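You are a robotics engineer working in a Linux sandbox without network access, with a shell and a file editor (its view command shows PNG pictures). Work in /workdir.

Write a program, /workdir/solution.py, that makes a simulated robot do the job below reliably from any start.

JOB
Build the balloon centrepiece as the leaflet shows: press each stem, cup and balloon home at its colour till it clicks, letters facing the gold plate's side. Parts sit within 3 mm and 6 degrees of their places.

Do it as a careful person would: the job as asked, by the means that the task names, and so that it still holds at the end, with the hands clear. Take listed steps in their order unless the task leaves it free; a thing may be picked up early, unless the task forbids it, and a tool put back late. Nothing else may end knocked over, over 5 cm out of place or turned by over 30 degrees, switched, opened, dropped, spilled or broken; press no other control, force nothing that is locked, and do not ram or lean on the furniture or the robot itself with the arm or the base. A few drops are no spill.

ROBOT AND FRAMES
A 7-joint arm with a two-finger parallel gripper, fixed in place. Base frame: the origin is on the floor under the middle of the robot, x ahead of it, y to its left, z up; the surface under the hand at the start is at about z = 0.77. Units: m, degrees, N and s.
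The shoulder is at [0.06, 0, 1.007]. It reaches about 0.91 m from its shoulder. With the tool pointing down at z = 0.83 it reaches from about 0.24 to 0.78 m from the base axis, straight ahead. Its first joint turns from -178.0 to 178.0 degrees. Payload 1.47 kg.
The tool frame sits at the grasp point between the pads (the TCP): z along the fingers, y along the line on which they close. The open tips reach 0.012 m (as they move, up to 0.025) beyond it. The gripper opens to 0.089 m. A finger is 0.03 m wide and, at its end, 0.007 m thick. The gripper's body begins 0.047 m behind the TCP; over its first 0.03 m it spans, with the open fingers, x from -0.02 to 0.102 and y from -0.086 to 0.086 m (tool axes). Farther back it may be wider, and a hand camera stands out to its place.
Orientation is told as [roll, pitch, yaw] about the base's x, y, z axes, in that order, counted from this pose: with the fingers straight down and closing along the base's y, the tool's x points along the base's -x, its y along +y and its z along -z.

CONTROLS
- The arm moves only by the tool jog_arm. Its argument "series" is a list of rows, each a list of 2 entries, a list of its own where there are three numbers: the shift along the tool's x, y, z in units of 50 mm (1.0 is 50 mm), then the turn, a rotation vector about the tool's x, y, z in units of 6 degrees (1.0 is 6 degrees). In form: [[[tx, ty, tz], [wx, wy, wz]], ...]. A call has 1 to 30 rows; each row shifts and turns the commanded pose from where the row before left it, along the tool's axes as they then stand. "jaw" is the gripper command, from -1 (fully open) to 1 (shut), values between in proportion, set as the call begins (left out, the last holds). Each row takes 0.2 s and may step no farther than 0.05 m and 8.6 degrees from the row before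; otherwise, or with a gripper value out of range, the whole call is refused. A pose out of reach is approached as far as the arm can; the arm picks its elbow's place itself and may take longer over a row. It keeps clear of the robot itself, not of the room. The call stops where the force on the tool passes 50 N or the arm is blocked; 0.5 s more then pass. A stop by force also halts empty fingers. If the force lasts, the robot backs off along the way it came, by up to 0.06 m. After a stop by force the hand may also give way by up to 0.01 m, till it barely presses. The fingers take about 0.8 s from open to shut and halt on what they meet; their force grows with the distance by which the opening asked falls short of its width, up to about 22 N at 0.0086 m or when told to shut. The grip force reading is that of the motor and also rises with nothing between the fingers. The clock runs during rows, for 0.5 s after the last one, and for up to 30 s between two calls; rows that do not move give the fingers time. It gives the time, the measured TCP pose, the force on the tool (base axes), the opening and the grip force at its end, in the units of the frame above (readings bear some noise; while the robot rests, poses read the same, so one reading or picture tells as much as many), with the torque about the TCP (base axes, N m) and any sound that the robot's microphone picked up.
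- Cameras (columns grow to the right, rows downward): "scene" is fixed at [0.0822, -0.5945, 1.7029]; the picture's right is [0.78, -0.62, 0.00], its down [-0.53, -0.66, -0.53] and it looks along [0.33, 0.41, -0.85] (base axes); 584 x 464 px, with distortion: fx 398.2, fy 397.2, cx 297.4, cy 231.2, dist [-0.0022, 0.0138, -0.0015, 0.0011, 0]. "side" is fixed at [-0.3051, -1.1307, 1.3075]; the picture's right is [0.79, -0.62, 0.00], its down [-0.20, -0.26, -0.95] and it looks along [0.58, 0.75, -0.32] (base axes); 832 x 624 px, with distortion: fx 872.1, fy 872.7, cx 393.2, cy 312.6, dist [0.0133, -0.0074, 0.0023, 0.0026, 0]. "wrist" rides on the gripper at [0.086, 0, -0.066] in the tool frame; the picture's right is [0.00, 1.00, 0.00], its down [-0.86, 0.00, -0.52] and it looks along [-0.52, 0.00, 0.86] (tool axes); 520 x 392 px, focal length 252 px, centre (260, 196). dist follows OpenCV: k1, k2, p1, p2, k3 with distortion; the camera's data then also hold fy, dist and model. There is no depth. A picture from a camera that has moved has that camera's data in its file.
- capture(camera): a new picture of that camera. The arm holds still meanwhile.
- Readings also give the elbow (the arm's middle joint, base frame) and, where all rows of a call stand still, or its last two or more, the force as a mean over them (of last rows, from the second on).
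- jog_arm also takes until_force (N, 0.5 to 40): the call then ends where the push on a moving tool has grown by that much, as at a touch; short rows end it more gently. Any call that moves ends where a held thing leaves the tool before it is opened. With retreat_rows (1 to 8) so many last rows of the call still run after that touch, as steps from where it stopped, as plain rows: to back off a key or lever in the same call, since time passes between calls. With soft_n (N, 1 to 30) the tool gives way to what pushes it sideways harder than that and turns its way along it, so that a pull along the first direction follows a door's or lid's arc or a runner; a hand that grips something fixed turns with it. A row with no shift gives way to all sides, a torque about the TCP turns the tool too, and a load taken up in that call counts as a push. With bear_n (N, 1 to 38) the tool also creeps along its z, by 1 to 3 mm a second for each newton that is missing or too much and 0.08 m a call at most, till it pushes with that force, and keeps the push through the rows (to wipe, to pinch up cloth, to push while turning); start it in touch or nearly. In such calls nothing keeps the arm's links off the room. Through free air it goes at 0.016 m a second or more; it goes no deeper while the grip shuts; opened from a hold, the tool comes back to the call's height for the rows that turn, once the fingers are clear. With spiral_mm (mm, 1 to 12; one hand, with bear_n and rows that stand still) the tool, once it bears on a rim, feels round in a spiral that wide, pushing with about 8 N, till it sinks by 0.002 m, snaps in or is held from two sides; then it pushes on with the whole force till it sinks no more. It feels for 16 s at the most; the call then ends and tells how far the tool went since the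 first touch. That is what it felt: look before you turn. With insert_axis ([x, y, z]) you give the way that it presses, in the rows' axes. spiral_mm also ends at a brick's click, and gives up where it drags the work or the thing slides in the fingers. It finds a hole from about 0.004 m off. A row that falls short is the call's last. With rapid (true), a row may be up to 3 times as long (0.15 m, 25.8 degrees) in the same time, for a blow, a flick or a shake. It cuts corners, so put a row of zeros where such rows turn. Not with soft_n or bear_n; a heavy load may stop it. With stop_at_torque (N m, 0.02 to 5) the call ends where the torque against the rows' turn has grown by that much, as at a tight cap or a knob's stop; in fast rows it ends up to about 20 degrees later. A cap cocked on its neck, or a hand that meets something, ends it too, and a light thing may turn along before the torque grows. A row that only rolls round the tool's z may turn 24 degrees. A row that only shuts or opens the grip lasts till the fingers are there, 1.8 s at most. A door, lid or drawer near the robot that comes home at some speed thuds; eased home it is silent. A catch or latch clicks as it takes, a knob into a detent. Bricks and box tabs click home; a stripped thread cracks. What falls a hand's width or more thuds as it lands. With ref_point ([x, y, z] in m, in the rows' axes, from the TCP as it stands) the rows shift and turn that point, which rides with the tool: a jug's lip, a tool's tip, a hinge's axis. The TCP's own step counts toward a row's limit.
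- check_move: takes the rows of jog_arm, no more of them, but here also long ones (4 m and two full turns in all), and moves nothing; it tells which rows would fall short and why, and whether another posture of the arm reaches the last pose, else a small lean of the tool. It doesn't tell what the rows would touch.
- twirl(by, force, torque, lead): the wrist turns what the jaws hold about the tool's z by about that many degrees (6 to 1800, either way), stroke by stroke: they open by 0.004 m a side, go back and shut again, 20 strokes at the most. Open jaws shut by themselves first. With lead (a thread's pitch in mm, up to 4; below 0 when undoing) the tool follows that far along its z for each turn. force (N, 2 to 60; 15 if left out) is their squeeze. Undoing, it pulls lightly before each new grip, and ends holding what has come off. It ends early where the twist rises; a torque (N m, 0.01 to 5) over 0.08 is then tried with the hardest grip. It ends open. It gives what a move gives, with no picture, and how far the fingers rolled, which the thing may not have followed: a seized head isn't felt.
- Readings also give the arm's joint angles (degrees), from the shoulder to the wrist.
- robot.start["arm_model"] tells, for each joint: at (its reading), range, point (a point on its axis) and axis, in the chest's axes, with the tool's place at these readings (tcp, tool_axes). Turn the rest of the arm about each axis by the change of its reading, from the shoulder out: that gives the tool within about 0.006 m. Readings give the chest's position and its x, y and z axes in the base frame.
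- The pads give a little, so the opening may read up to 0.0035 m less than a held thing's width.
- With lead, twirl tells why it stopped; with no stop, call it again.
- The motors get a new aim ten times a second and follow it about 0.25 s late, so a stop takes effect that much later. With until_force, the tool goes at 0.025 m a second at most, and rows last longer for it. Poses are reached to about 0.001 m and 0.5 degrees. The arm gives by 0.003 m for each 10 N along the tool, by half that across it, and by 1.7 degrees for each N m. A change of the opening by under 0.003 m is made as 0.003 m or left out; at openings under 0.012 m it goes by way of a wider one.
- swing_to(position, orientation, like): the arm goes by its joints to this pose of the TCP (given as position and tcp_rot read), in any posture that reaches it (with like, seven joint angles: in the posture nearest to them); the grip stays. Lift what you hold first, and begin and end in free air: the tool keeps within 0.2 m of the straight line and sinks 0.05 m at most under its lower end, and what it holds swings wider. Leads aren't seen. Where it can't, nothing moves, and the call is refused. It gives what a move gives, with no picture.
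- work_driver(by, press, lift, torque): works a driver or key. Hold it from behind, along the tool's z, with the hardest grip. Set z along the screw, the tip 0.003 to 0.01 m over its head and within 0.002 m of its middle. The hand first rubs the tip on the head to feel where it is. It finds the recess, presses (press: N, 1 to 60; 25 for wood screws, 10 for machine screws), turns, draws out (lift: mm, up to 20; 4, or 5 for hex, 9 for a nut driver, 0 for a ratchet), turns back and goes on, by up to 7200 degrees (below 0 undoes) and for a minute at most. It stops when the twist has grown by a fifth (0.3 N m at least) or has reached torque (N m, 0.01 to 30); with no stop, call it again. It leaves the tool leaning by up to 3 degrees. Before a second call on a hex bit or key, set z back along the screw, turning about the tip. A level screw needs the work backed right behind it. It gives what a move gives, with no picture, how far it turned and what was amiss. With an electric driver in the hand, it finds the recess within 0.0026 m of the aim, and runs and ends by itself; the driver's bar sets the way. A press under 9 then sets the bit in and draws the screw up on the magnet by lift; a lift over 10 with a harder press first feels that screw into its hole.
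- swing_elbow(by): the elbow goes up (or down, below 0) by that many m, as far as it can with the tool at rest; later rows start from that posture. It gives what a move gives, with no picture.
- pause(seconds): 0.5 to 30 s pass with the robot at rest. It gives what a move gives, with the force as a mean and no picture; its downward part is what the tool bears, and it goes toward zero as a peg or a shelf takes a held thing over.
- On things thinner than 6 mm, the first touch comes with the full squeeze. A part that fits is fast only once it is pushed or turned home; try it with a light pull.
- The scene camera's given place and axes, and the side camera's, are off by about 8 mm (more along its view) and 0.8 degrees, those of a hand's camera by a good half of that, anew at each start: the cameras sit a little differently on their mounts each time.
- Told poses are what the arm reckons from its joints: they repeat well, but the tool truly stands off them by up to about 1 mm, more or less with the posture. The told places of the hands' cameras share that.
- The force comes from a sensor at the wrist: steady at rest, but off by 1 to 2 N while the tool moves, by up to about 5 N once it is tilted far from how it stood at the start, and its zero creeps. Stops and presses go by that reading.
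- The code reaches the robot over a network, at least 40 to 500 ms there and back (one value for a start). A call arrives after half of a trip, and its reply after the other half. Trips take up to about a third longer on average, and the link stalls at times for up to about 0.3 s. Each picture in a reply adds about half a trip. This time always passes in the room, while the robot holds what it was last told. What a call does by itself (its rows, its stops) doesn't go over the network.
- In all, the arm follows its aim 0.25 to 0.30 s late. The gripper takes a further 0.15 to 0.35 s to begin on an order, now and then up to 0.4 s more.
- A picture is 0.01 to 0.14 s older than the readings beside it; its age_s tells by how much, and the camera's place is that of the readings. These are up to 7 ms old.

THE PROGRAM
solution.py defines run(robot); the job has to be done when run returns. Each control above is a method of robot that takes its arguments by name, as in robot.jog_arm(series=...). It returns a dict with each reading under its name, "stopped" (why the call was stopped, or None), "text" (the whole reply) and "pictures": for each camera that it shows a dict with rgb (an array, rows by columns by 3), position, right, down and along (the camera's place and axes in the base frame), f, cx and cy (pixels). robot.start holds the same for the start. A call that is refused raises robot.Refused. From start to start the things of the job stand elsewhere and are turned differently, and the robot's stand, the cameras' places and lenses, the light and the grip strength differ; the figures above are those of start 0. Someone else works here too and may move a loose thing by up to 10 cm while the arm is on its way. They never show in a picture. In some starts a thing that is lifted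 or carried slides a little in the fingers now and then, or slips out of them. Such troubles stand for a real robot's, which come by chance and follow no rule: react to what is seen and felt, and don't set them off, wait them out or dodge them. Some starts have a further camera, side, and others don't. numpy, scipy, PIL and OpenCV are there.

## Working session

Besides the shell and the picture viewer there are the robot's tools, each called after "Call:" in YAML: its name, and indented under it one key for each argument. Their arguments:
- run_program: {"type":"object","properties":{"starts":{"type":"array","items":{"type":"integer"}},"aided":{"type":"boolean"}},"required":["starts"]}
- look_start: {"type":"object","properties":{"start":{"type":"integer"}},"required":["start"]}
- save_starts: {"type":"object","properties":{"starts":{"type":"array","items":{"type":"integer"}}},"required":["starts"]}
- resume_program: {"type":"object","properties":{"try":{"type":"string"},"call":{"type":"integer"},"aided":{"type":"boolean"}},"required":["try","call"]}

Start 0 reads:
time_s: 0.0
position: [0.4118, 0.2784, 1.1172]
tcp_rot: [0.0, 0.0, 0.0]
force: [0.0, 0.0, 0.0]
moment: [0.0, 0.0, 0.0]
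width: 0.0889
finger_force: 0.0
joint angles: [37.9, -5.0, 0.4, 97.8, 0.0, 87.2, -141.7]
elbow: [0.0807, 0.0169, 1.3029]
chest position: [-0.0001, -0.0, 1.0071]
chest axes: [[1.0, 0.0, 0.0], [0.0, 1.0, 0.0], [0.0, 0.0, 1.0]]
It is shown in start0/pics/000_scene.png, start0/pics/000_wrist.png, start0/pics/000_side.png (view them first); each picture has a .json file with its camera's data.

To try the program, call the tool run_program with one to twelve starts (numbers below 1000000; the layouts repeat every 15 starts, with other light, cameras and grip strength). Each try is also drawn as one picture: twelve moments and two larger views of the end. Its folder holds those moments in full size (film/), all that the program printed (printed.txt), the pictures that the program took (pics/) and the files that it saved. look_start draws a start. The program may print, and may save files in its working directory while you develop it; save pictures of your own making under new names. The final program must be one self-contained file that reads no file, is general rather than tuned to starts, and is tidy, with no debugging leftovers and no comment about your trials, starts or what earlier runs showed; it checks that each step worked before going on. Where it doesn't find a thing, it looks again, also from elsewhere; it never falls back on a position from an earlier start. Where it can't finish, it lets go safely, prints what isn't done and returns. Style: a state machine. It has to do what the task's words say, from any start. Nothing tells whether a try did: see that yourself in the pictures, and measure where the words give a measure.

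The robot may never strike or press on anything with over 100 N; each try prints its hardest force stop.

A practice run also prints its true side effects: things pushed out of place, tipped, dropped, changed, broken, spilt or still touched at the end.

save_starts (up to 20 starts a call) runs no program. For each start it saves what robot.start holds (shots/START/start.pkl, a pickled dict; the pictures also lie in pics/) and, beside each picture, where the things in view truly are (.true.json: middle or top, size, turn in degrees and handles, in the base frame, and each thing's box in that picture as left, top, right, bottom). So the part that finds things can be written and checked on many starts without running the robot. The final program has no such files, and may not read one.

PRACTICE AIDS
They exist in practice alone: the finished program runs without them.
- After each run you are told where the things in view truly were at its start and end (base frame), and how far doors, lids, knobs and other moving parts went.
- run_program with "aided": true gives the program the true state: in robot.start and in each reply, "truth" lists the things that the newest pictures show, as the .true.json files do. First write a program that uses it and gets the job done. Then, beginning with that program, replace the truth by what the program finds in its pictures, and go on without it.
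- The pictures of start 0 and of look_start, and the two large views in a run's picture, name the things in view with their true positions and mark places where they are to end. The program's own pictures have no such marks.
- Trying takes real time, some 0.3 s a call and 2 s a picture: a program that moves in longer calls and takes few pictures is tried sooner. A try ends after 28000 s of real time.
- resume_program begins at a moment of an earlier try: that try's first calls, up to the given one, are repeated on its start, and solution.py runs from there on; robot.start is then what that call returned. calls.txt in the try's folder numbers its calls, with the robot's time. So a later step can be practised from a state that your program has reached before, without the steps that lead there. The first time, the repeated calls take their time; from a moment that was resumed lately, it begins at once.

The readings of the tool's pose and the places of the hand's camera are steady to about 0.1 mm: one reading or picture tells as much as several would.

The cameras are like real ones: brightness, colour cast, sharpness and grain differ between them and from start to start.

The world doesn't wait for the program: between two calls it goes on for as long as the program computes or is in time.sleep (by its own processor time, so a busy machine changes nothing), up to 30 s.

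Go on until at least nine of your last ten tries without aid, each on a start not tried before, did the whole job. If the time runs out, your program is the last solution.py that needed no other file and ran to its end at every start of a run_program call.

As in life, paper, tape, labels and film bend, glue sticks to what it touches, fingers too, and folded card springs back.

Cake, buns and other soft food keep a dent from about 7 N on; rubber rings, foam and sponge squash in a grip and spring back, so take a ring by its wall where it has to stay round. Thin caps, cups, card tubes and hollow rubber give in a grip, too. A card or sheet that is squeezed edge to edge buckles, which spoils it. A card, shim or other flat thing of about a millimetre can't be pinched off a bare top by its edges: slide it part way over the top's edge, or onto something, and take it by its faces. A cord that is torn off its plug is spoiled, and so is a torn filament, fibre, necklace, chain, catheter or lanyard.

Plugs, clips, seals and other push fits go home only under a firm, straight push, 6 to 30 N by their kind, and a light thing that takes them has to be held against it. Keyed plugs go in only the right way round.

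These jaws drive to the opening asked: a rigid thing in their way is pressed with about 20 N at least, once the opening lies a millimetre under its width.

```bash
cd /workdir; ls -laR . | head -50; cat start0/pics/*.json; nproc; free -g; python3 -c "import cv2, scipy, numpy; print(cv2.__version__, scipy.__version__, numpy.__version__)"
```

```text
.:
total 16
drwxr-xr-x  4 agent agent 4096 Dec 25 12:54 .
drwxr-xr-x 22 root  root  4096 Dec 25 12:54 ..
drwxr-xr-x  2 agent agent 4096 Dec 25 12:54 pics
drwxr-xr-x  3 agent agent 4096 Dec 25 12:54 start0

./pics:
total 8
drwxr-xr-x 2 agent agent 4096 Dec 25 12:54 .
drwxr-xr-x 4 agent agent 4096 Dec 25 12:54 ..

./start0:
total 12
drwxr-xr-x 3 agent agent 4096 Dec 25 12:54 .
drwxr-xr-x 4 agent agent 4096 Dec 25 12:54 ..
drwxr-xr-x 2 agent agent 4096 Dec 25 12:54 pics

./start0/pics:
total 1556
drwxr-xr-x 2 agent agent   4096 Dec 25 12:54 .
drwxr-xr-x 3 agent agent   4096 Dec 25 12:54 ..
-rw-r--r-- 1 agent agent    278 Jan  1  1970 000_scene.json
-rw-r--r-- 1 agent agent 419591 Jan  1  1970 000_scene.png
-rw-r--r-- 1 agent agent    278 Jan  1  1970 000_side.json
-rw-r--r-- 1 agent agent 800674 Jan  1  1970 000_side.png
-rw-r--r-- 1 agent agent    193 Jan  1  1970 000_wrist.json
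-rw-r--r-- 1 agent agent 344531 Jan  1  1970 000_wrist.png
{"position": [0.0822, -0.5945, 1.7029], "right": [0.7813, -0.6241, 0.0], "down": [-0.5296, -0.6629, -0.5292], "along": [0.3303, 0.4135, -0.8485], "f": 398.2, "cx": 297.4, "cy": 231.2, "fy": 397.2, "dist": [-0.0022, 0.0138, -0.0015, 0.0011, 0], "model": "radial", "age_s": 0.115}{"position": [-0.3051, -1.1307, 1.3075], "right": [0.7884, -0.6152, 0.0], "down": [-0.1996, -0.2558, -0.9459], "along": [0.5819, 0.7457, -0.3245], "f": 872.1, "cx": 393.2, "cy": 312.6, "fy": 872.7, "dist": [0.0133, -0.0074, 0.0023, 0.0026, 0], "model": "radial", "age_s": 0.102}{"position": [0.3257, 0.278, 1.183], "right": [0.0004, 1.0, -0.002], "down": [0.8559, 0.0007, 0.5172], "along": [0.5172, -0.0019, -0.8559], "f": 251.8, "cx": 260.0, "cy": 196.0, "age_s": 0.025}2
               total        used        free      shared  buff/cache   available
Mem:               3           0           3           0           0           3
Swap:              0           0           0
4.12.0 1.16.1 2.3.5
```

View /workdir/start0/pics/000_scene.png

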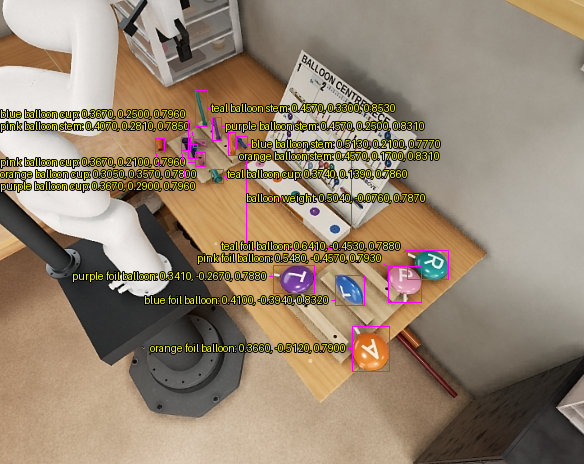

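View /workdir/start0/pics/000_wrist.png

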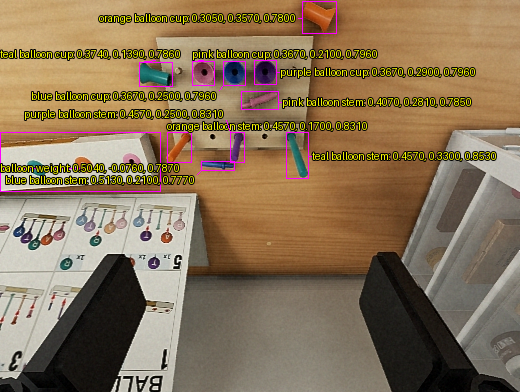

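View /workdir/start0/pics/000_side.png

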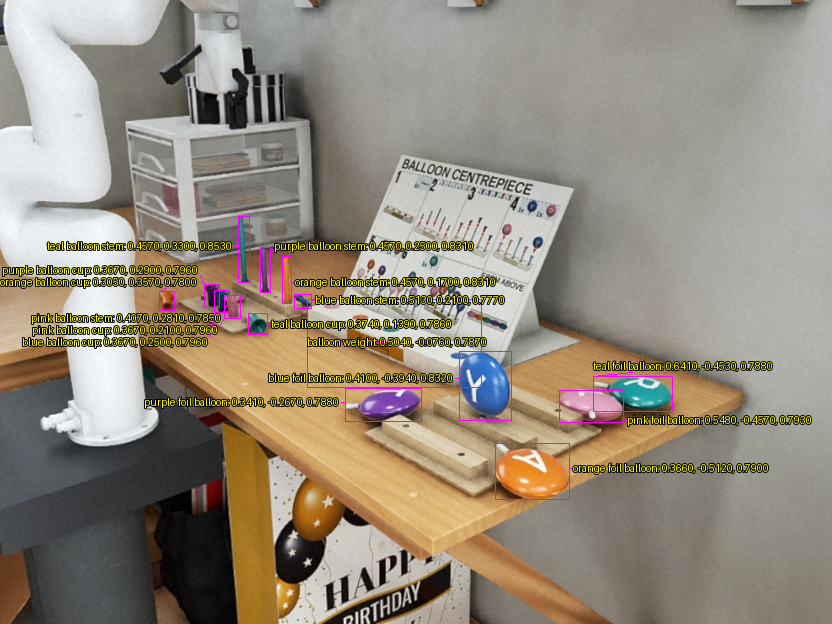

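Call:
save_starts:
  starts: [0,1,2,3,4,5,6,7,8,9,10,11,12,13,14]

```text
shots/0: start.pkl, pics/000_scene.true.json, pics/000_wrist.true.json, pics/000_side.true.json
shots/1: start.pkl, pics/000_scene.true.json, pics/000_wrist.true.json, pics/000_side.true.json
shots/2: start.pkl, pics/000_scene.true.json, pics/000_wrist.true.json, pics/000_side.true.json
shots/3: start.pkl, pics/000_scene.true.json, pics/000_wrist.true.json, pics/000_side.true.json
shots/4: start.pkl, pics/000_scene.true.json, pics/000_wrist.true.json, pics/000_side.true.json
shots/5: start.pkl, pics/000_scene.true.json, pics/000_wrist.true.json, pics/000_side.true.json
shots/6: start.pkl, pics/000_scene.true.json, pics/000_wrist.true.json, pics/000_side.true.json
shots/7: start.pkl, pics/000_scene.true.json, pics/000_wrist.true.json, pics/000_side.true.json
shots/8: start.pkl, pics/000_scene.true.json, pics/000_wrist.true.json, pics/000_side.true.json
shots/9: start.pkl, pics/000_scene.true.json, pics/000_wrist.true.json, pics/000_side.true.json
shots/10: start.pkl, pics/000_scene.true.json, pics/000_wrist.true.json, pics/000_side.true.json
shots/11: start.pkl, pics/000_scene.true.json, pics/000_wrist.true.json, pics/000_side.true.json
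shots/12: start.pkl, pics/000_scene.true.json, pics/000_wrist.true.json, pics/000_side.true.json
shots/13: start.pkl, pics/000_scene.true.json, pics/000_wrist.true.json, pics/000_side.true.json
shots/14: start.pkl, pics/000_scene.true.json, pics/000_wrist.true.json, pics/000_side.true.json
```

```bash
cd /workdir; ls -R shots/0 shots/1; cat shots/0/pics/000_scene.true.json; echo; python3 -c "
import pickle
s=pickle.load(open('shots/0/start.pkl','rb'))
for k,v in s.items():
    if k!='pictures': print(k, ':', v)
for k,v in s['pictures'].items():
    print(k, {a:(b if a!='rgb' else b.shape) for a,b in v.items()})
"
```

```text
shots/0:
pics
start.pkl

shots/0/pics:
000_scene.json
000_scene.png
000_scene.true.json
000_side.json
000_side.png
000_side.true.json
000_wrist.json
000_wrist.png
000_wrist.true.json

shots/1:
pics
start.pkl

shots/1/pics:
000_scene.json
000_scene.png
000_scene.true.json
000_side.json
000_side.png
000_side.true.json
000_wrist.json
000_wrist.png
000_wrist.true.json
{"time_s": 0.0, "things": [{"name": "balloon weight", "centre": [0.504, -0.076, 0.787], "size": [0.36, 0.072, 0.034], "yaw": -86.0, "tilt": 0, "foot_top_z": [0.77, 0.804], "box": [246, 153, 351, 248]}, {"name": "pink balloon stem", "centre": [0.407, 0.281, 0.785], "size": [0.015, 0.015, 0.055], "yaw": 34.0, "tilt": 94, "foot_top_z": [0.774, 0.796], "box": [193, 139, 207, 147]}, {"name": "orange balloon stem", "centre": [0.457, 0.17, 0.831], "size": [0.015, 0.015, 0.1], "yaw": -90.0, "tilt": 0, "foot_top_z": [0.781, 0.881], "box": [228, 132, 235, 155]}, {"name": "teal balloon stem", "centre": [0.457, 0.33, 0.853], "size": [0.015, 0.015, 0.145], "yaw": -90.0, "tilt": 0, "foot_top_z": [0.781, 0.926], "box": [195, 90, 207, 126]}, {"name": "purple balloon stem", "centre": [0.457, 0.25, 0.831],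 "size": [0.015, 0.015, 0.1], "yaw": -90.0, "tilt": 0, "foot_top_z": [0.781, 0.881], "box": [212, 117, 221, 140]}, {"name": "blue balloon stem", "centre": [0.513, 0.21, 0.777], "size": [0.015, 0.015, 0.055], "yaw": 161.0, "tilt": 94, "foot_top_z": [0.766, 0.788], "box": [236, 136, 247, 149]}, {"name": "pink balloon cup", "centre": [0.367, 0.21, 0.796], "size": [0.029, 0.029, 0.036], "yaw": -90.0, "tilt": 0, "foot_top_z": [0.778, 0.814], "box": [195, 152, 205, 166]}, {"name": "orange balloon cup", "centre": [0.305, 0.357, 0.78], "size": [0.029, 0.029, 0.036], "yaw": 154.0, "tilt": 81, "foot_top_z": [0.759, 0.802], "box": [155, 138, 164, 151]}, {"name": "teal balloon cup", "centre": [0.374, 0.139, 0.786], "size": [0.029, 0.029, 0.036], "yaw": -104.0, "tilt": 95, "foot_top_z": [0.77, 0.802], "box": [211, 169, 223, 183]}, {"name": "purple balloon cup", "centre": [0.367, 0.29, 0.796], "size": [0.029, 0.029, 0.036], "yaw": -90.0, "tilt": 0, "foot_top_z": [0.778, 0.814], "box": [181, 137, 190, 150]}, {"name": "blue balloon cup", "centre": [0.367, 0.25, 0.796], "size": [0.029, 0.029, 0.036], "yaw": -90.0, "tilt": 0, "foot_top_z": [0.778, 0.814], "box": [188, 144, 197, 158]}, {"name": "pink foil balloon", "centre": [0.548, -0.457, 0.793], "size": [0.084, 0.036, 0.108], "yaw": 130.0, "tilt": 103, "foot_top_z": [0.761, 0.826], "box": [388, 266, 421, 302]}, {"name": "orange foil balloon", "centre": [0.366, -0.512, 0.79], "size": [0.084, 0.036, 0.108], "yaw": -8.0, "tilt": 96, "foot_top_z": [0.766, 0.815], "box": [352, 326, 389, 371]}, {"name": "teal foil balloon", "centre": [0.641, -0.453, 0.788], "size": [0.084, 0.036, 0.108], "yaw": 23.0, "tilt": 90, "foot_top_z": [0.77, 0.806], "box": [407, 250, 448, 279]}, {"name": "purple foil balloon", "centre": [0.341, -0.267, 0.788], "size":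 [0.084, 0.036, 0.108], "yaw": -147.0, "tilt": 78, "foot_top_z": [0.755, 0.821], "box": [273, 265, 314, 293]}, {"name": "blue foil balloon", "centre": [0.41, -0.394, 0.832], "size": [0.084, 0.036, 0.108], "yaw": -87.0, "tilt": 0, "foot_top_z": [0.778, 0.886], "box": [335, 275, 364, 305]}]}
stopped : None
text : time_s: 0.0
position: [0.4118, 0.2784, 1.1172]
tcp_rot: [0.0, 0.0, 0.0]
force: [0.0, 0.0, 0.0]
moment: [0.0, 0.0, 0.0]
width: 0.0889
finger_force: 0.0
joint angles: [37.9, -5.0, 0.4, 97.8, 0.0, 87.2, -141.7]
elbow: [0.0807, 0.0169, 1.3029]
chest position: [-0.0001, -0.0, 1.0071]
chest axes: [[1.0, 0.0, 0.0], [0.0, 1.0, 0.0], [0.0, 0.0, 1.0]]
time_s : 0.0
position : [0.4118, 0.2784, 1.1172]
tcp_rot : [0.0, 0.0, 0.0]
force : [0.0, 0.0, 0.0]
moment : [0.0, 0.0, 0.0]
width : 0.0889
finger_force : 0.0
joint angles : [37.9, -5.0, 0.4, 97.8, 0.0, 87.2, -141.7]
elbow : [0.0807, 0.0169, 1.3029]
chest position : [-0.0001, -0.0, 1.0071]
chest axes : [[1.0, 0.0, 0.0], [0.0, 1.0, 0.0], [0.0, 0.0, 1.0]]
arm_model : {'at': [37.9, -4.99, 0.44, 97.83, 0.03, 87.18, -141.67], 'range': [[-175.0, 175.0], [-116.0, 118.0], [-175.0, 175.0], [-3.0, 181.0], [-175.0, 175.0], [-95.0, 178.0], [-175.0, 175.0]], 'point': [[0.06, 0.0, 0.0], [0.06, 0.0, 0.0], [0.0399, -0.0157, 0.2919], [0.0809, 0.0168, 0.2965], [0.3522, 0.2314, 0.3569], [0.3522, 0.2314, 0.3569], [0.4118, 0.2785, 0.2599]], 'axis': [[0.0, 0.0, 1.0], [-0.6143, 0.7891, 0.0], [-0.0687, -0.0535, 0.9962], [-0.6203, 0.7844, -0.0007], [0.7834, 0.6195, -0.0494], [-0.6203, 0.7844, -0.0002], [-0.0001, -0.0003, -1.0]], 'slides': [False, False, False, False, False, False, False], 'tcp': [0.4118, 0.2784, 0.1101], 'tool_axes': [[-1.0, -0.0001, 0.0001], [-0.0001, 1.0, -0.0003], [-0.0001, -0.0003, -1.0]]}
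scene {'position': array([ 0.0822, -0.5945,  1.7029]), 'right': array([ 0.7813, -0.6241,  0.    ]), 'down': array([-0.5296, -0.6629, -0.5292]), 'along': array([ 0.3303,  0.4135, -0.8485]), 'f': 398.2, 'cx': 297.4, 'cy': 231.2, 'fy': 397.2, 'dist': array([-0.0022,  0.0138, -0.0015,  0.0011,  0.    ]), 'model': 'radial', 'age_s': 0.115, 'rgb': (464, 584, 3)}
wrist {'position': array([0.3257, 0.278 , 1.183 ]), 'right': array([ 4.e-04,  1.e+00, -2.e-03]), 'down': array([8.559e-01, 7.000e-04, 5.172e-01]), 'along': array([ 0.5172, -0.0019, -0.8559]), 'f': 251.8, 'cx': 260.0, 'cy': 196.0, 'age_s': 0.025, 'rgb': (392, 520, 3)}
side {'position': array([-0.3051, -1.1307,  1.3075]), 'right': array([ 0.7884, -0.6152,  0.    ]), 'down': array([-0.1996, -0.2558, -0.9459]), 'along': array([ 0.5819,  0.7457, -0.3245]), 'f': 872.1, 'cx': 393.2, 'cy': 312.6, 'fy': 872.7, 'dist': array([ 0.0133, -0.0074,  0.0023,  0.0026,  0.    ]), 'model': 'radial', 'age_s': 0.102, 'rgb': (624, 832, 3)}
```

```bash
cd /workdir; mkdir -p tmp; python3 -c "
import pickle, cv2, numpy as np, json
ims=[]
for i in range(15):
    s=pickle.load(open(f'shots/{i}/start.pkl','rb'))
    print(i, s['position'], s['tcp_rot'], s['chest position'], {k:(v['rgb'].shape, round(v['f'])) for k,v in s['pictures'].items()}, s['pictures']['scene']['position'])
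    im=s['pictures']['scene']['rgb'][:,:,::-1].copy()
    im=cv2.resize(im,(584,464))
    cv2.putText(im,str(i),(5,25),0,1,(0,0,255),2)
    ims.append(im)
ims.append(ims[0]*0)
cv2.imwrite('tmp/m1.png',np.vstack([np.hstack(ims[0:3]),np.hstack(ims[3:6]),np.hstack(ims[6:9])]))
cv2.imwrite('tmp/m2.png',np.vstack([np.hstack(ims[9:12]),np.hstack(ims[12:15])]))
"
```

```text
0 [0.4118, 0.2784, 1.1172] [0.0, 0.0, 0.0] [-0.0001, -0.0, 1.0071] {'scene': ((464, 584, 3), 398), 'wrist': ((392, 520, 3), 252), 'side': ((624, 832, 3), 872)} [ 0.0822 -0.5945  1.7029]
1 [0.3747, 0.114, 1.0789] [0.0, 0.0, 0.0] [0.0004, 0.0001, 1.0069] {'scene': ((464, 584, 3), 624), 'wrist': ((392, 520, 3), 252), 'side': ((624, 832, 3), 872)} [-0.2021 -1.5198  1.7757]
2 [0.3908, 0.0281, 1.0898] [0.0, 0.0, 0.0] [-0.0, 0.0002, 1.0069] {'scene': ((464, 584, 3), 448), 'wrist': ((392, 520, 3), 252), 'side': ((624, 832, 3), 872)} [0.2886 0.7275 1.5415]
3 [0.3907, -0.0304, 1.0479] [0.0, 0.0, 0.0] [-0.0001, -0.0, 1.007] {'scene': ((464, 584, 3), 536), 'wrist': ((392, 520, 3), 252), 'side': ((624, 832, 3), 639)} [-0.1784  0.5609  1.4603]
4 [0.4949, -0.1979, 1.0326] [0.1, 0.1, -0.1] [-0.0001, -0.0, 1.007] {'scene': ((464, 584, 3), 487), 'wrist': ((392, 520, 3), 252), 'side': ((624, 832, 3), 872)} [0.0707 0.5176 1.4881]
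5 [0.2504, 0.4233, 1.0873] [0.0, 0.1, 0.0] [-0.0, 0.0001, 1.007] {'scene': ((464, 584, 3), 443), 'wrist': ((392, 520, 3), 252), 'side': ((624, 832, 3), 748)} [0.2206 0.643  1.6458]
6 [0.3717, 0.1226, 1.1005] [0.0, 0.0, 0.0] [0.0001, 0.0001, 1.0072] {'scene': ((464, 584, 3), 443), 'wrist': ((392, 520, 3), 252), 'side': ((624, 832, 3), 872)} [ 0.208  -0.8744  1.4524]
7 [0.4157, 0.2411, 1.068] [0.0, 0.0, 0.0] [0.0001, 0.0001, 1.007] {'scene': ((464, 584, 3), 374), 'wrist': ((392, 520, 3), 252), 'side': ((624, 832, 3), 872)} [ 0.1592 -0.4739  1.7197]
8 [0.3757, -0.1117, 1.0739] [0.0, 0.0, 0.0] [-0.0, -0.0001, 1.007] {'scene': ((464, 584, 3), 544), 'wrist': ((392, 520, 3), 252), 'side': ((624, 832, 3), 698)} [0.1429 0.7744 1.5185]
9 [0.4024, 0.0172, 1.0639] [-0.2, 0.1, 0.2] [0.0002, -0.0, 1.007] {'scene': ((464, 584, 3), 624), 'wrist': ((392, 520, 3), 252), 'side': ((624, 832, 3), 872)} [-0.1316  0.6616  1.8579]
10 [0.3969, -0.1527, 1.0799] [0.0, 0.0, 0.0] [0.0001, -0.0002, 1.007] {'scene': ((464, 584, 3), 624), 'wrist': ((392, 520, 3), 252), 'side': ((624, 832, 3), 714)} [0.083  0.8673 1.703 ]
11 [0.3959, -0.0072, 1.0801] [0.0, 0.0, 0.0] [0.0001, -0.0001, 1.007] {'scene': ((464, 584, 3), 624), 'wrist': ((392, 520, 3), 252), 'side': ((624, 832, 3), 735)} [-0.2067  1.0533  2.0484]
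12 [0.4085, 0.3269, 1.124] [0.0, 0.0, -0.1] [0.0, -0.0001, 1.0071] {'scene': ((464, 584, 3), 508), 'wrist': ((392, 520, 3), 252), 'side': ((624, 832, 3), 872)} [-0.0204 -0.4655  1.6109]
13 [0.3917, 0.0077, 1.0775] [0.0, 0.0, -0.1] [0.0001, 0.0002, 1.0068] {'scene': ((464, 584, 3), 586), 'wrist': ((392, 520, 3), 252), 'side': ((624, 832, 3), 675)} [ 0.1223 -0.6563  1.4871]
14 [0.5283, -0.078, 1.0208] [0.0, 0.0, 0.0] [-0.0002, -0.0, 1.007] {'scene': ((464, 584, 3), 624), 'wrist': ((392, 520, 3), 252), 'side': ((624, 832, 3), 746)} [-0.206  -0.8335  1.6863]
```

View /workdir/tmp/m1.png

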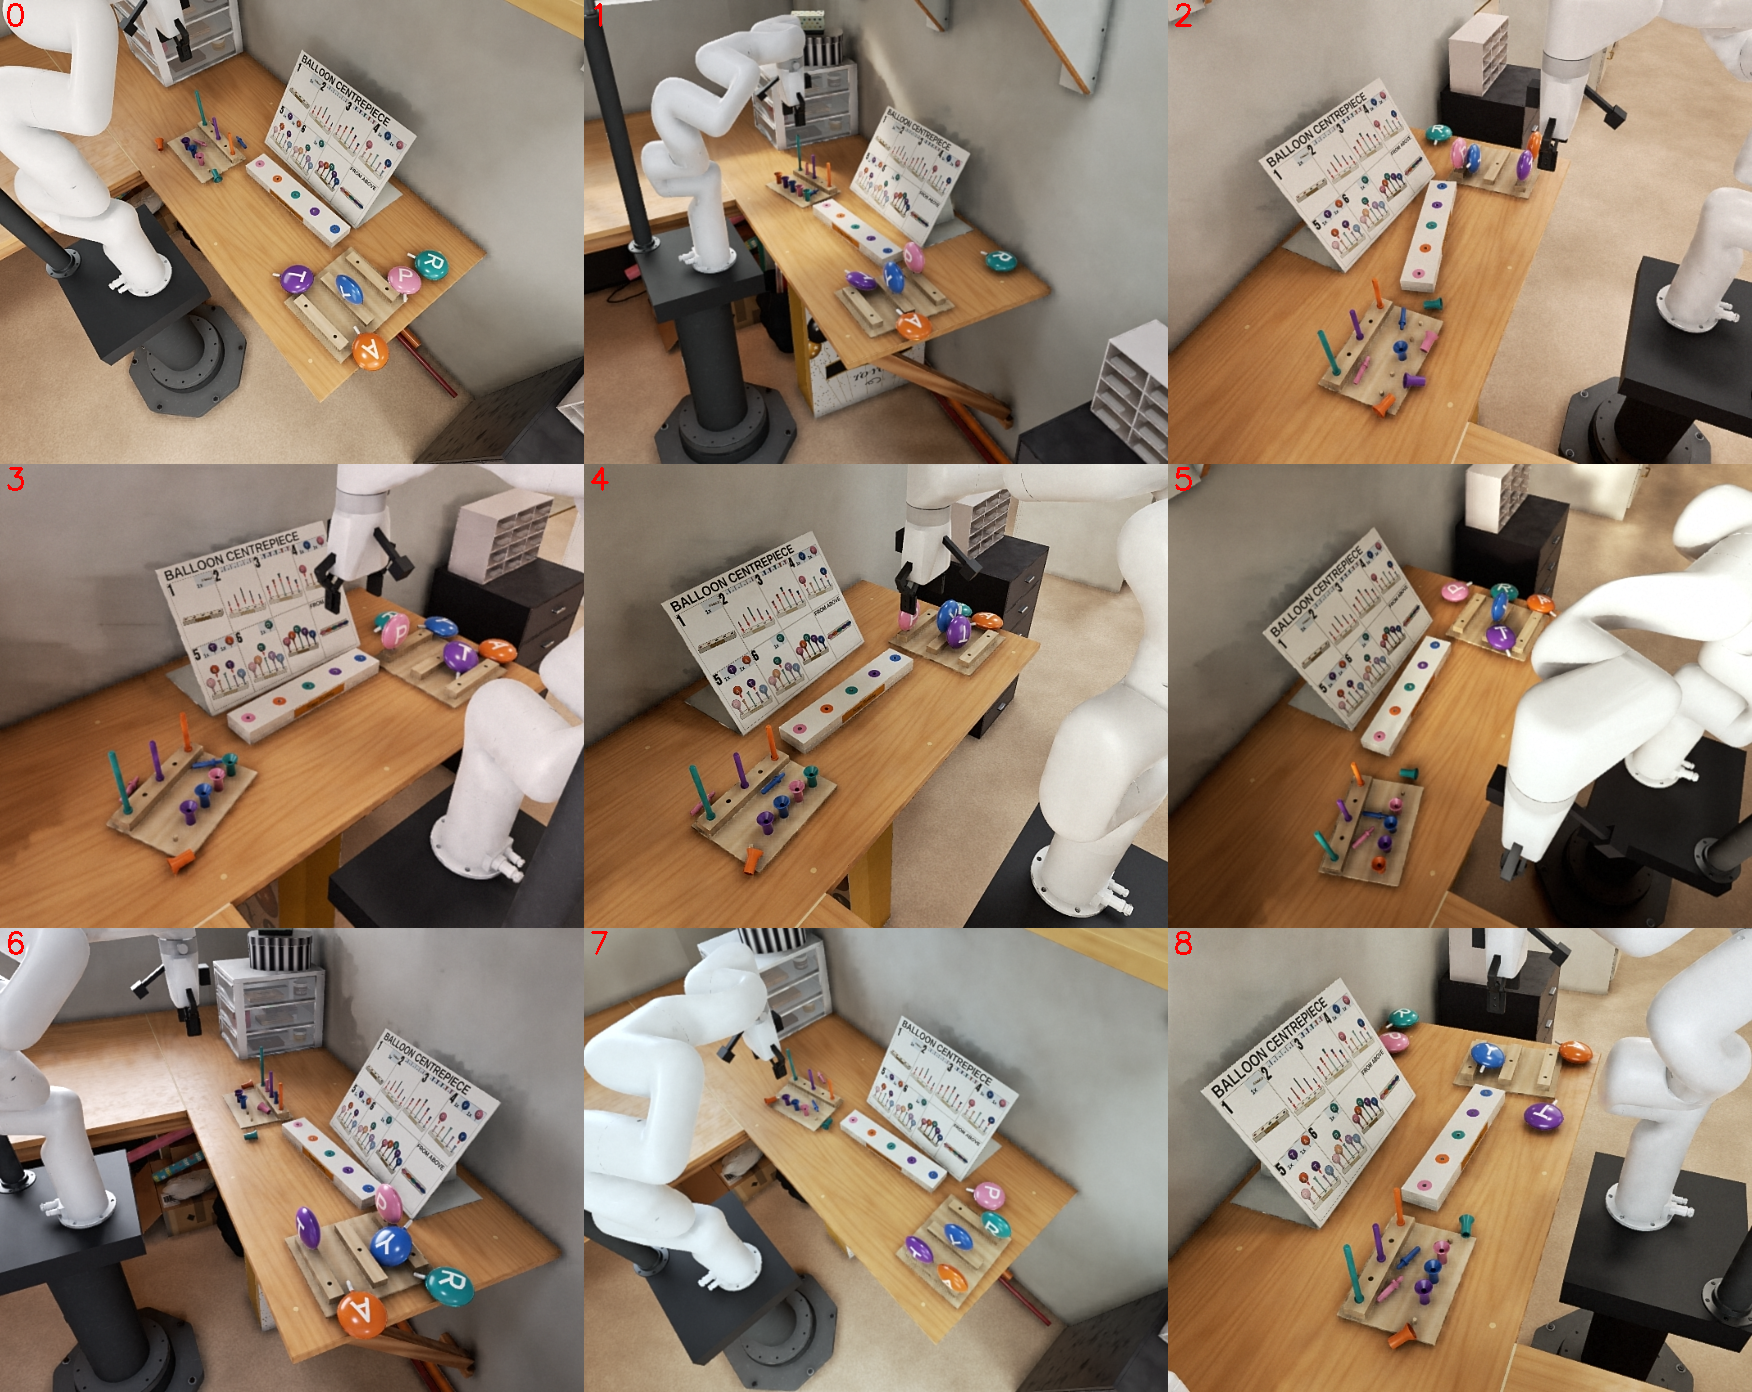

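View /workdir/tmp/m2.png

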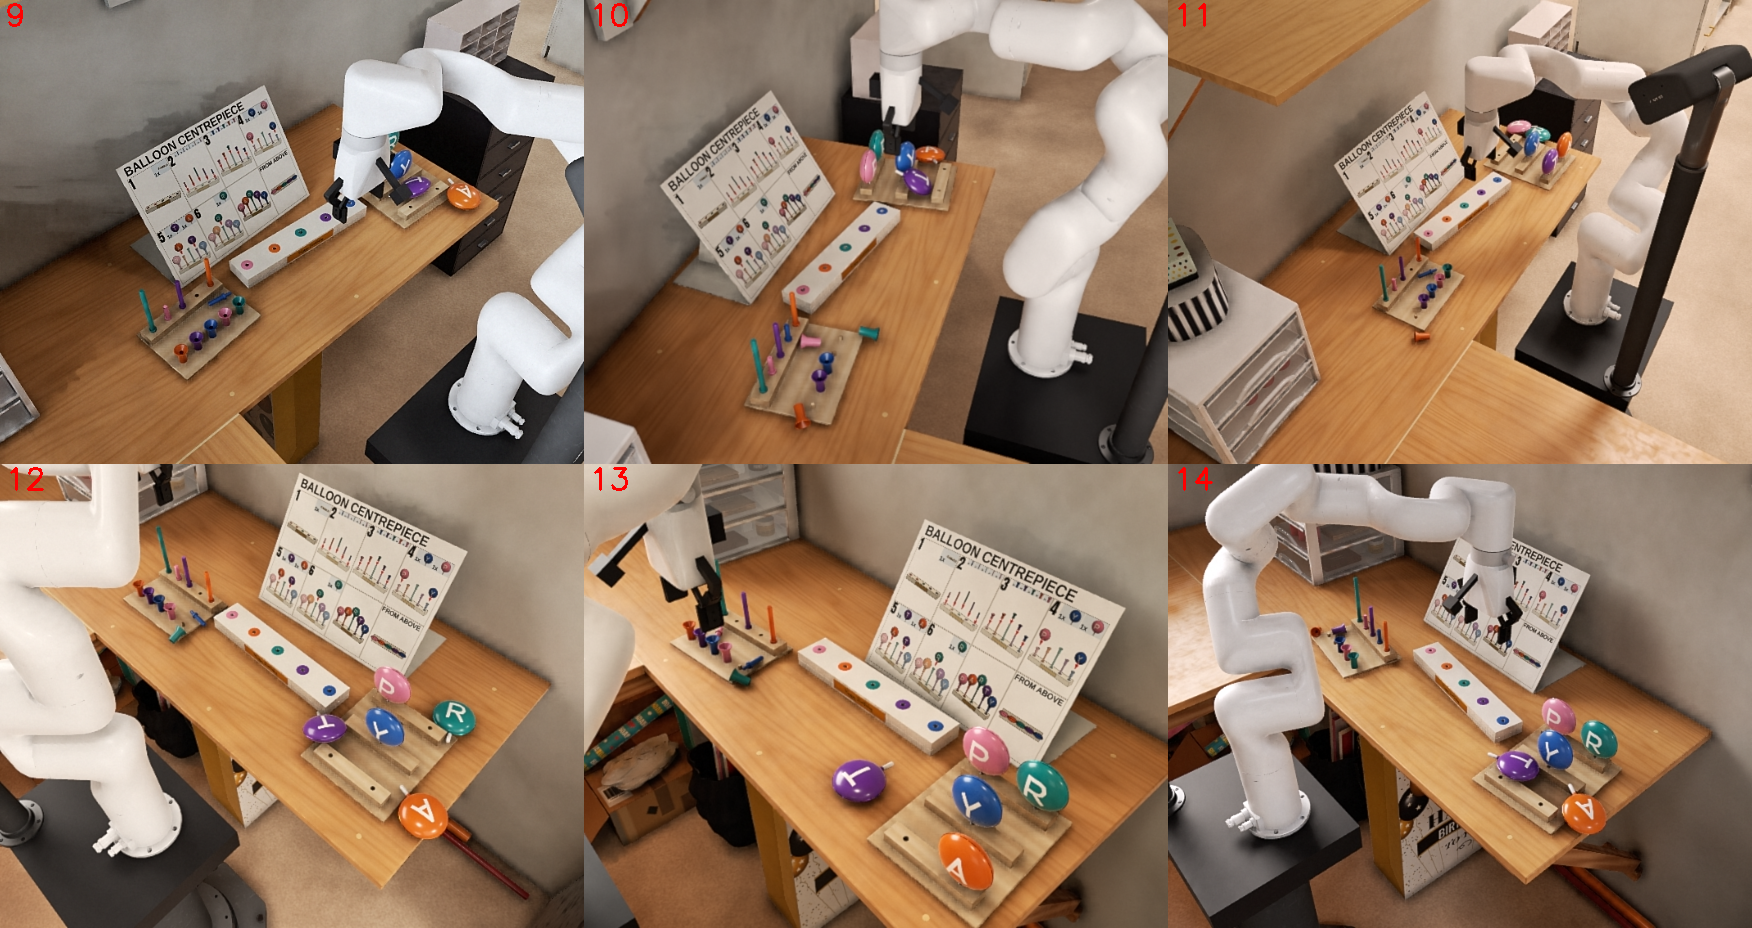

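```bash
cd /workdir; python3 -c "
import json,glob
for i in range(15):
    T={}
    for f in glob.glob(f'shots/{i}/pics/*.true.json'):
        for t in json.load(open(f))['things']: T[t['name']]=t
    print('--',i)
    s=''
    for n in sorted(T,key=lambda n:n.split()[::-1]):
        t=T[n]
        s+=f\"{n.replace('balloon ','').replace('foil balloon','B')}:{t['centre']} y{t['yaw']:.0f} t{t['tilt']}; \".replace('0.','.').replace(', ',',')
        ex=set(t)-{'name','centre','size','yaw','tilt','foot_top_z','box'}
        if ex: print(n,ex)
    print(s)
"
python3 -c "
import cv2
im=cv2.imread('/workdir/shots/13/pics/000_side.png'); print(im.shape)
import numpy as np
cv2.imwrite('/workdir/tmp/a.png',np.vstack([np.hstack([cv2.imread(f'/workdir/shots/{i}/pics/000_side.png') for i in r]) for r in ((3,13),(8,14))]))
"
```

```text
-- 0
blue B:[.41,-.394,.832] y-87 t0; orange B:[.366,-.512,.79] y-8 t96; pink B:[.548,-.457,.793] y130 t103; purple B:[.341,-.267,.788] y-147 t78; teal B:[.641,-.453,.788] y23 t90; blue cup:[.367,.25,.796] y-90 t0; orange cup:[.305,.357,.78] y154 t81; pink cup:[.367,.21,.796] y-90 t0; purple cup:[.367,.29,.796] y-90 t0; teal cup:[.374,.139,.786] y-104 t95; blue stem:[.513,.21,.777] y161 t94; orange stem:[.457,.17,.831] y-90 t0; pink stem:[.407,.281,.785] y34 t94; purple stem:[.457,.25,.831] y-90 t0; teal stem:[.457,.33,.853] y-90 t0; weight:[.504,-.076,.787] y-86 t0; 
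-- 1
blue B:[.406,-.435,.832] y-89 t0; orange B:[.39,-.55,.791] y9 t96; pink B:[.495,-.383,.832] y-89 t0; purple B:[.35,-.349,.803] y-167 t87; teal B:[.735,-.43,.788] y-160 t90; blue cup:[.387,.212,.796] y-75 t0; orange cup:[.367,.29,.796] y-75 t0; pink cup:[.397,.174,.796] y-75 t0; purple cup:[.377,.251,.796] y-75 t0; teal cup:[.407,.135,.796] y-75 t0; blue stem:[.434,.161,.785] y122 t94; orange stem:[.494,.158,.831] y-75 t0; pink stem:[.464,.274,.808] y-75 t0; purple stem:[.474,.235,.831] y-75 t0; teal stem:[.454,.312,.853] y-75 t0; weight:[.454,-.117,.787] y-81 t0; 
-- 2
blue B:[.655,-.254,.821] y-62 t105; orange B:[.506,-.348,.832] y-89 t0; pink B:[.689,-.243,.832] y-89 t8; purple B:[.505,-.248,.832] y-89 t0; teal B:[.824,-.389,.788] y15 t90; blue cup:[.567,.35,.796] y-90 t0; orange cup:[.549,.447,.786] y-16 t90; pink cup:[.532,.308,.788] y157 t81; purple cup:[.522,.388,.785] y-152 t68; teal cup:[.565,.216,.78] y-90 t81; blue stem:[.605,.275,.785] y-141 t94; orange stem:[.657,.27,.831] y-90 t0; pink stem:[.622,.404,.785] y168 t94; purple stem:[.657,.35,.831] y-90 t0; teal stem:[.657,.43,.853] y-90 t0; weight:[.658,.016,.787] y-76 t0; 
-- 3
blue B:[.489,-.436,.793] y158 t101; orange B:[.342,-.455,.788] y-38 t90; pink B:[.485,-.273,.832] y-88 t0; purple B:[.354,-.347,.8] y41 t71; teal B:[.582,-.362,.788] y5 t90; blue cup:[.376,.301,.796] y-67 t0; orange cup:[.301,.387,.785] y178 t96; pink cup:[.392,.264,.796] y-67 t0; purple cup:[.361,.337,.796] y-67 t0; teal cup:[.408,.227,.796] y-67 t0; blue stem:[.449,.249,.785] y147 t94; orange stem:[.491,.263,.831] y-67 t0; pink stem:[.488,.382,.777] y32 t94; purple stem:[.459,.336,.831] y-67 t0; teal stem:[.427,.41,.853] y-67 t0; weight:[.494,-.024,.787] y-88 t0; 
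-- 4
blue B:[.562,-.441,.832] y-96 t6; orange B:[.511,-.551,.792] y-20 t99; pink B:[.647,-.39,.832] y-90 t0; purple B:[.526,-.436,.828] y-105 t157; teal B:[.601,-.55,.793] y-1 t102; blue cup:[.508,.205,.796] y-86 t0; orange cup:[.478,.304,.787] y167 t76; pink cup:[.51,.165,.796] y-86 t0; purple cup:[.505,.244,.796] y-86 t0; teal cup:[.513,.125,.796] y-86 t0; blue stem:[.569,.17,.785] y13 t94; orange stem:[.603,.131,.831] y-86 t0; pink stem:[.643,.273,.777] y0 t94; purple stem:[.597,.211,.831] y-86 t0; teal stem:[.592,.29,.853] y-86 t0; weight:[.606,-.106,.787] y-93 t0; 
-- 5
blue B:[.557,-.24,.832] y-90 t0; orange B:[.464,-.357,.791] y58 t93; pink B:[.724,-.316,.788] y-24 t90; purple B:[.511,-.16,.805] y-134 t81; teal B:[.591,-.352,.792] y4 t98; blue cup:[.509,.412,.796] y-74 t0; orange cup:[.487,.489,.796] y-74 t0; pink cup:[.52,.374,.796] y-74 t0; purple cup:[.498,.451,.796] y-74 t0; teal cup:[.545,.288,.78] y-80 t81; blue stem:[.556,.403,.785] y-58 t94; orange stem:[.618,.36,.831] y-74 t0; pink stem:[.552,.452,.785] y-2 t94; purple stem:[.596,.437,.831] y-74 t0; teal stem:[.574,.514,.853] y-74 t0; weight:[.656,.09,.787] y-86 t0; 
-- 6
blue B:[.622,-.408,.811] y103 t121; orange B:[.494,-.503,.791] y-5 t98; pink B:[.647,-.34,.832] y-90 t0; purple B:[.467,-.34,.832] y-90 t0; teal B:[.663,-.515,.788] y-137 t90; blue cup:[.517,.25,.796] y-90 t0; orange cup:[.569,.38,.78] y90 t81; pink cup:[.568,.201,.788] y4 t81; purple cup:[.517,.29,.796] y-90 t0; teal cup:[.489,.094,.78] y73 t81; blue stem:[.607,.21,.808] y-90 t0; orange stem:[.607,.17,.831] y-90 t0; pink stem:[.607,.29,.808] y-90 t0; purple stem:[.607,.25,.831] y-90 t0; teal stem:[.607,.33,.853] y-90 t0; weight:[.638,-.09,.787] y-82 t0; 
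-- 7
blue B:[.509,-.353,.832] y-85 t0; orange B:[.424,-.411,.832] y-85 t0; pink B:[.684,-.313,.788] y29 t90; purple B:[.416,-.311,.832] y-85 t0; teal B:[.603,-.396,.832] y-85 t0; blue cup:[.48,.311,.796] y-76 t0; orange cup:[.435,.394,.789] y6 t82; pink cup:[.49,.273,.796] y-76 t0; purple cup:[.471,.35,.796] y-76 t0; teal cup:[.518,.194,.78] y-63 t81; blue stem:[.531,.278,.785] y-2 t94; orange stem:[.587,.255,.831] y-76 t0; pink stem:[.629,.374,.777] y165 t94; purple stem:[.568,.333,.831] y-76 t0; teal stem:[.548,.411,.853] y-76 t0; weight:[.595,-.021,.787] y-83 t0; 
-- 8
blue B:[.46,-.305,.807] y4 t87; orange B:[.278,-.436,.79] y-115 t94; pink B:[.73,-.323,.788] y-52 t90; purple B:[.283,-.166,.788] y167 t90; teal B:[.751,-.445,.788] y-19 t90; blue cup:[.359,.307,.796] y-89 t0; orange cup:[.366,.419,.784] y92 t69; pink cup:[.359,.267,.796] y-89 t0; purple cup:[.358,.347,.796] y-89 t0; teal cup:[.343,.192,.786] y-56 t94; blue stem:[.412,.285,.785] y179 t94; orange stem:[.45,.228,.831] y-89 t0; pink stem:[.416,.349,.785] y144 t94; purple stem:[.449,.308,.831] y-89 t0; teal stem:[.448,.388,.853] y-89 t0; weight:[.432,-.019,.787] y-94 t0; 
-- 9
blue B:[.573,-.335,.832] y-92 t0; orange B:[.434,-.418,.79] y-106 t95; pink B:[.761,-.366,.788] y169 t90; purple B:[.527,-.327,.799] y138 t71; teal B:[.661,-.388,.832] y-92 t0; blue cup:[.528,.297,.796] y-85 t0; orange cup:[.52,.377,.796] y-85 t0; pink cup:[.531,.257,.796] y-85 t0; purple cup:[.524,.337,.796] y-85 t0; teal cup:[.535,.217,.796] y-85 t0; blue stem:[.588,.23,.785] y4 t94; orange stem:[.625,.226,.831] y-85 t0; pink stem:[.613,.345,.808] y-85 t0; purple stem:[.617,.305,.831] y-85 t0; teal stem:[.61,.385,.853] y-85 t0; weight:[.6,-.021,.787] y-93 t0; 
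-- 10
blue B:[.468,-.441,.832] y-103 t9; orange B:[.43,-.551,.793] y29 t103; pink B:[.547,-.378,.832] y-84 t0; purple B:[.435,-.401,.812] y107 t122; teal B:[.557,-.477,.832] y-84 t0; blue cup:[.424,.2,.796] y-86 t0; orange cup:[.43,.306,.786] y32 t97; pink cup:[.477,.152,.788] y-90 t81; purple cup:[.421,.24,.796] y-86 t0; teal cup:[.381,.094,.786] y-164 t94; blue stem:[.516,.166,.808] y-86 t0; orange stem:[.519,.126,.831] y-86 t0; pink stem:[.511,.246,.808] y-86 t0; purple stem:[.513,.206,.831] y-86 t0; teal stem:[.508,.286,.853] y-86 t0; weight:[.507,-.111,.787] y-103 t0; 
-- 11
blue B:[.452,-.442,.832] y-92 t0; orange B:[.36,-.489,.832] y-92 t0; pink B:[.55,-.574,.794] y-78 t103; purple B:[.363,-.389,.832] y-92 t0; teal B:[.485,-.555,.792] y8 t99; blue cup:[.416,.204,.796] y-88 t0; orange cup:[.366,.327,.78] y127 t81; pink cup:[.417,.164,.796] y-88 t0; purple cup:[.415,.244,.796] y-88 t0; teal cup:[.418,.124,.796] y-88 t0; blue stem:[.467,.147,.785] y143 t94; orange stem:[.508,.127,.831] y-88 t0; pink stem:[.505,.247,.808] y-88 t0; purple stem:[.506,.207,.831] y-88 t0; teal stem:[.504,.287,.853] y-88 t0; weight:[.511,-.119,.787] y-100 t0; 
-- 12
blue B:[.464,-.215,.832] y-90 t0; orange B:[.401,-.349,.788] y-17 t90; pink B:[.553,-.165,.832] y-90 t0; purple B:[.416,-.11,.795] y-36 t65; teal B:[.602,-.288,.79] y111 t94; blue cup:[.408,.404,.796] y-89 t0; orange cup:[.407,.484,.796] y-89 t0; pink cup:[.409,.364,.796] y-89 t0; purple cup:[.408,.444,.796] y-89 t0; teal cup:[.374,.301,.788] y-172 t76; blue stem:[.446,.314,.784] y-162 t96; orange stem:[.5,.326,.831] y-89 t0; pink stem:[.498,.446,.808] y-89 t0; purple stem:[.498,.406,.831] y-89 t0; teal stem:[.497,.486,.853] y-89 t0; weight:[.49,.09,.787] y-92 t0; 
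-- 13
blue B:[.594,-.348,.832] y-86 t0; orange B:[.507,-.404,.832] y-86 t0; pink B:[.68,-.292,.832] y-86 t0; purple B:[.538,-.172,.788] y-97 t90; teal B:[.687,-.391,.832] y-86 t0; blue cup:[.532,.297,.796] y-82 t0; orange cup:[.522,.376,.796] y-82 t0; pink cup:[.538,.257,.796] y-82 t0; purple cup:[.527,.337,.796] y-82 t0; teal cup:[.524,.182,.784] y-104 t69; blue stem:[.568,.209,.785] y-60 t94; orange stem:[.632,.23,.831] y-82 t0; pink stem:[.563,.342,.785] y-65 t94; purple stem:[.621,.309,.831] y-82 t0; teal stem:[.611,.388,.853] y-82 t0; weight:[.688,-.016,.787] y-87 t0; 
-- 14
blue B:[.519,-.292,.832] y-88 t7; orange B:[.484,-.401,.793] y-20 t102; pink B:[.601,-.23,.832] y-85 t0; purple B:[.457,-.242,.808] y-157 t93; teal B:[.61,-.33,.832] y-85 t0; blue cup:[.43,.347,.796] y-99 t0; orange cup:[.427,.46,.784] y11 t68; pink cup:[.424,.308,.796] y-99 t0; purple cup:[.471,.423,.788] y88 t81; teal cup:[.418,.268,.796] y-99 t0; blue stem:[.513,.294,.808] y-99 t0; orange stem:[.507,.254,.831] y-99 t0; pink stem:[.525,.373,.808] y-99 t0; purple stem:[.519,.333,.831] y-99 t0; teal stem:[.531,.412,.853] y-99 t0; weight:[.56,.022,.787] y-99 t0; 
(624, 832, 3)
```

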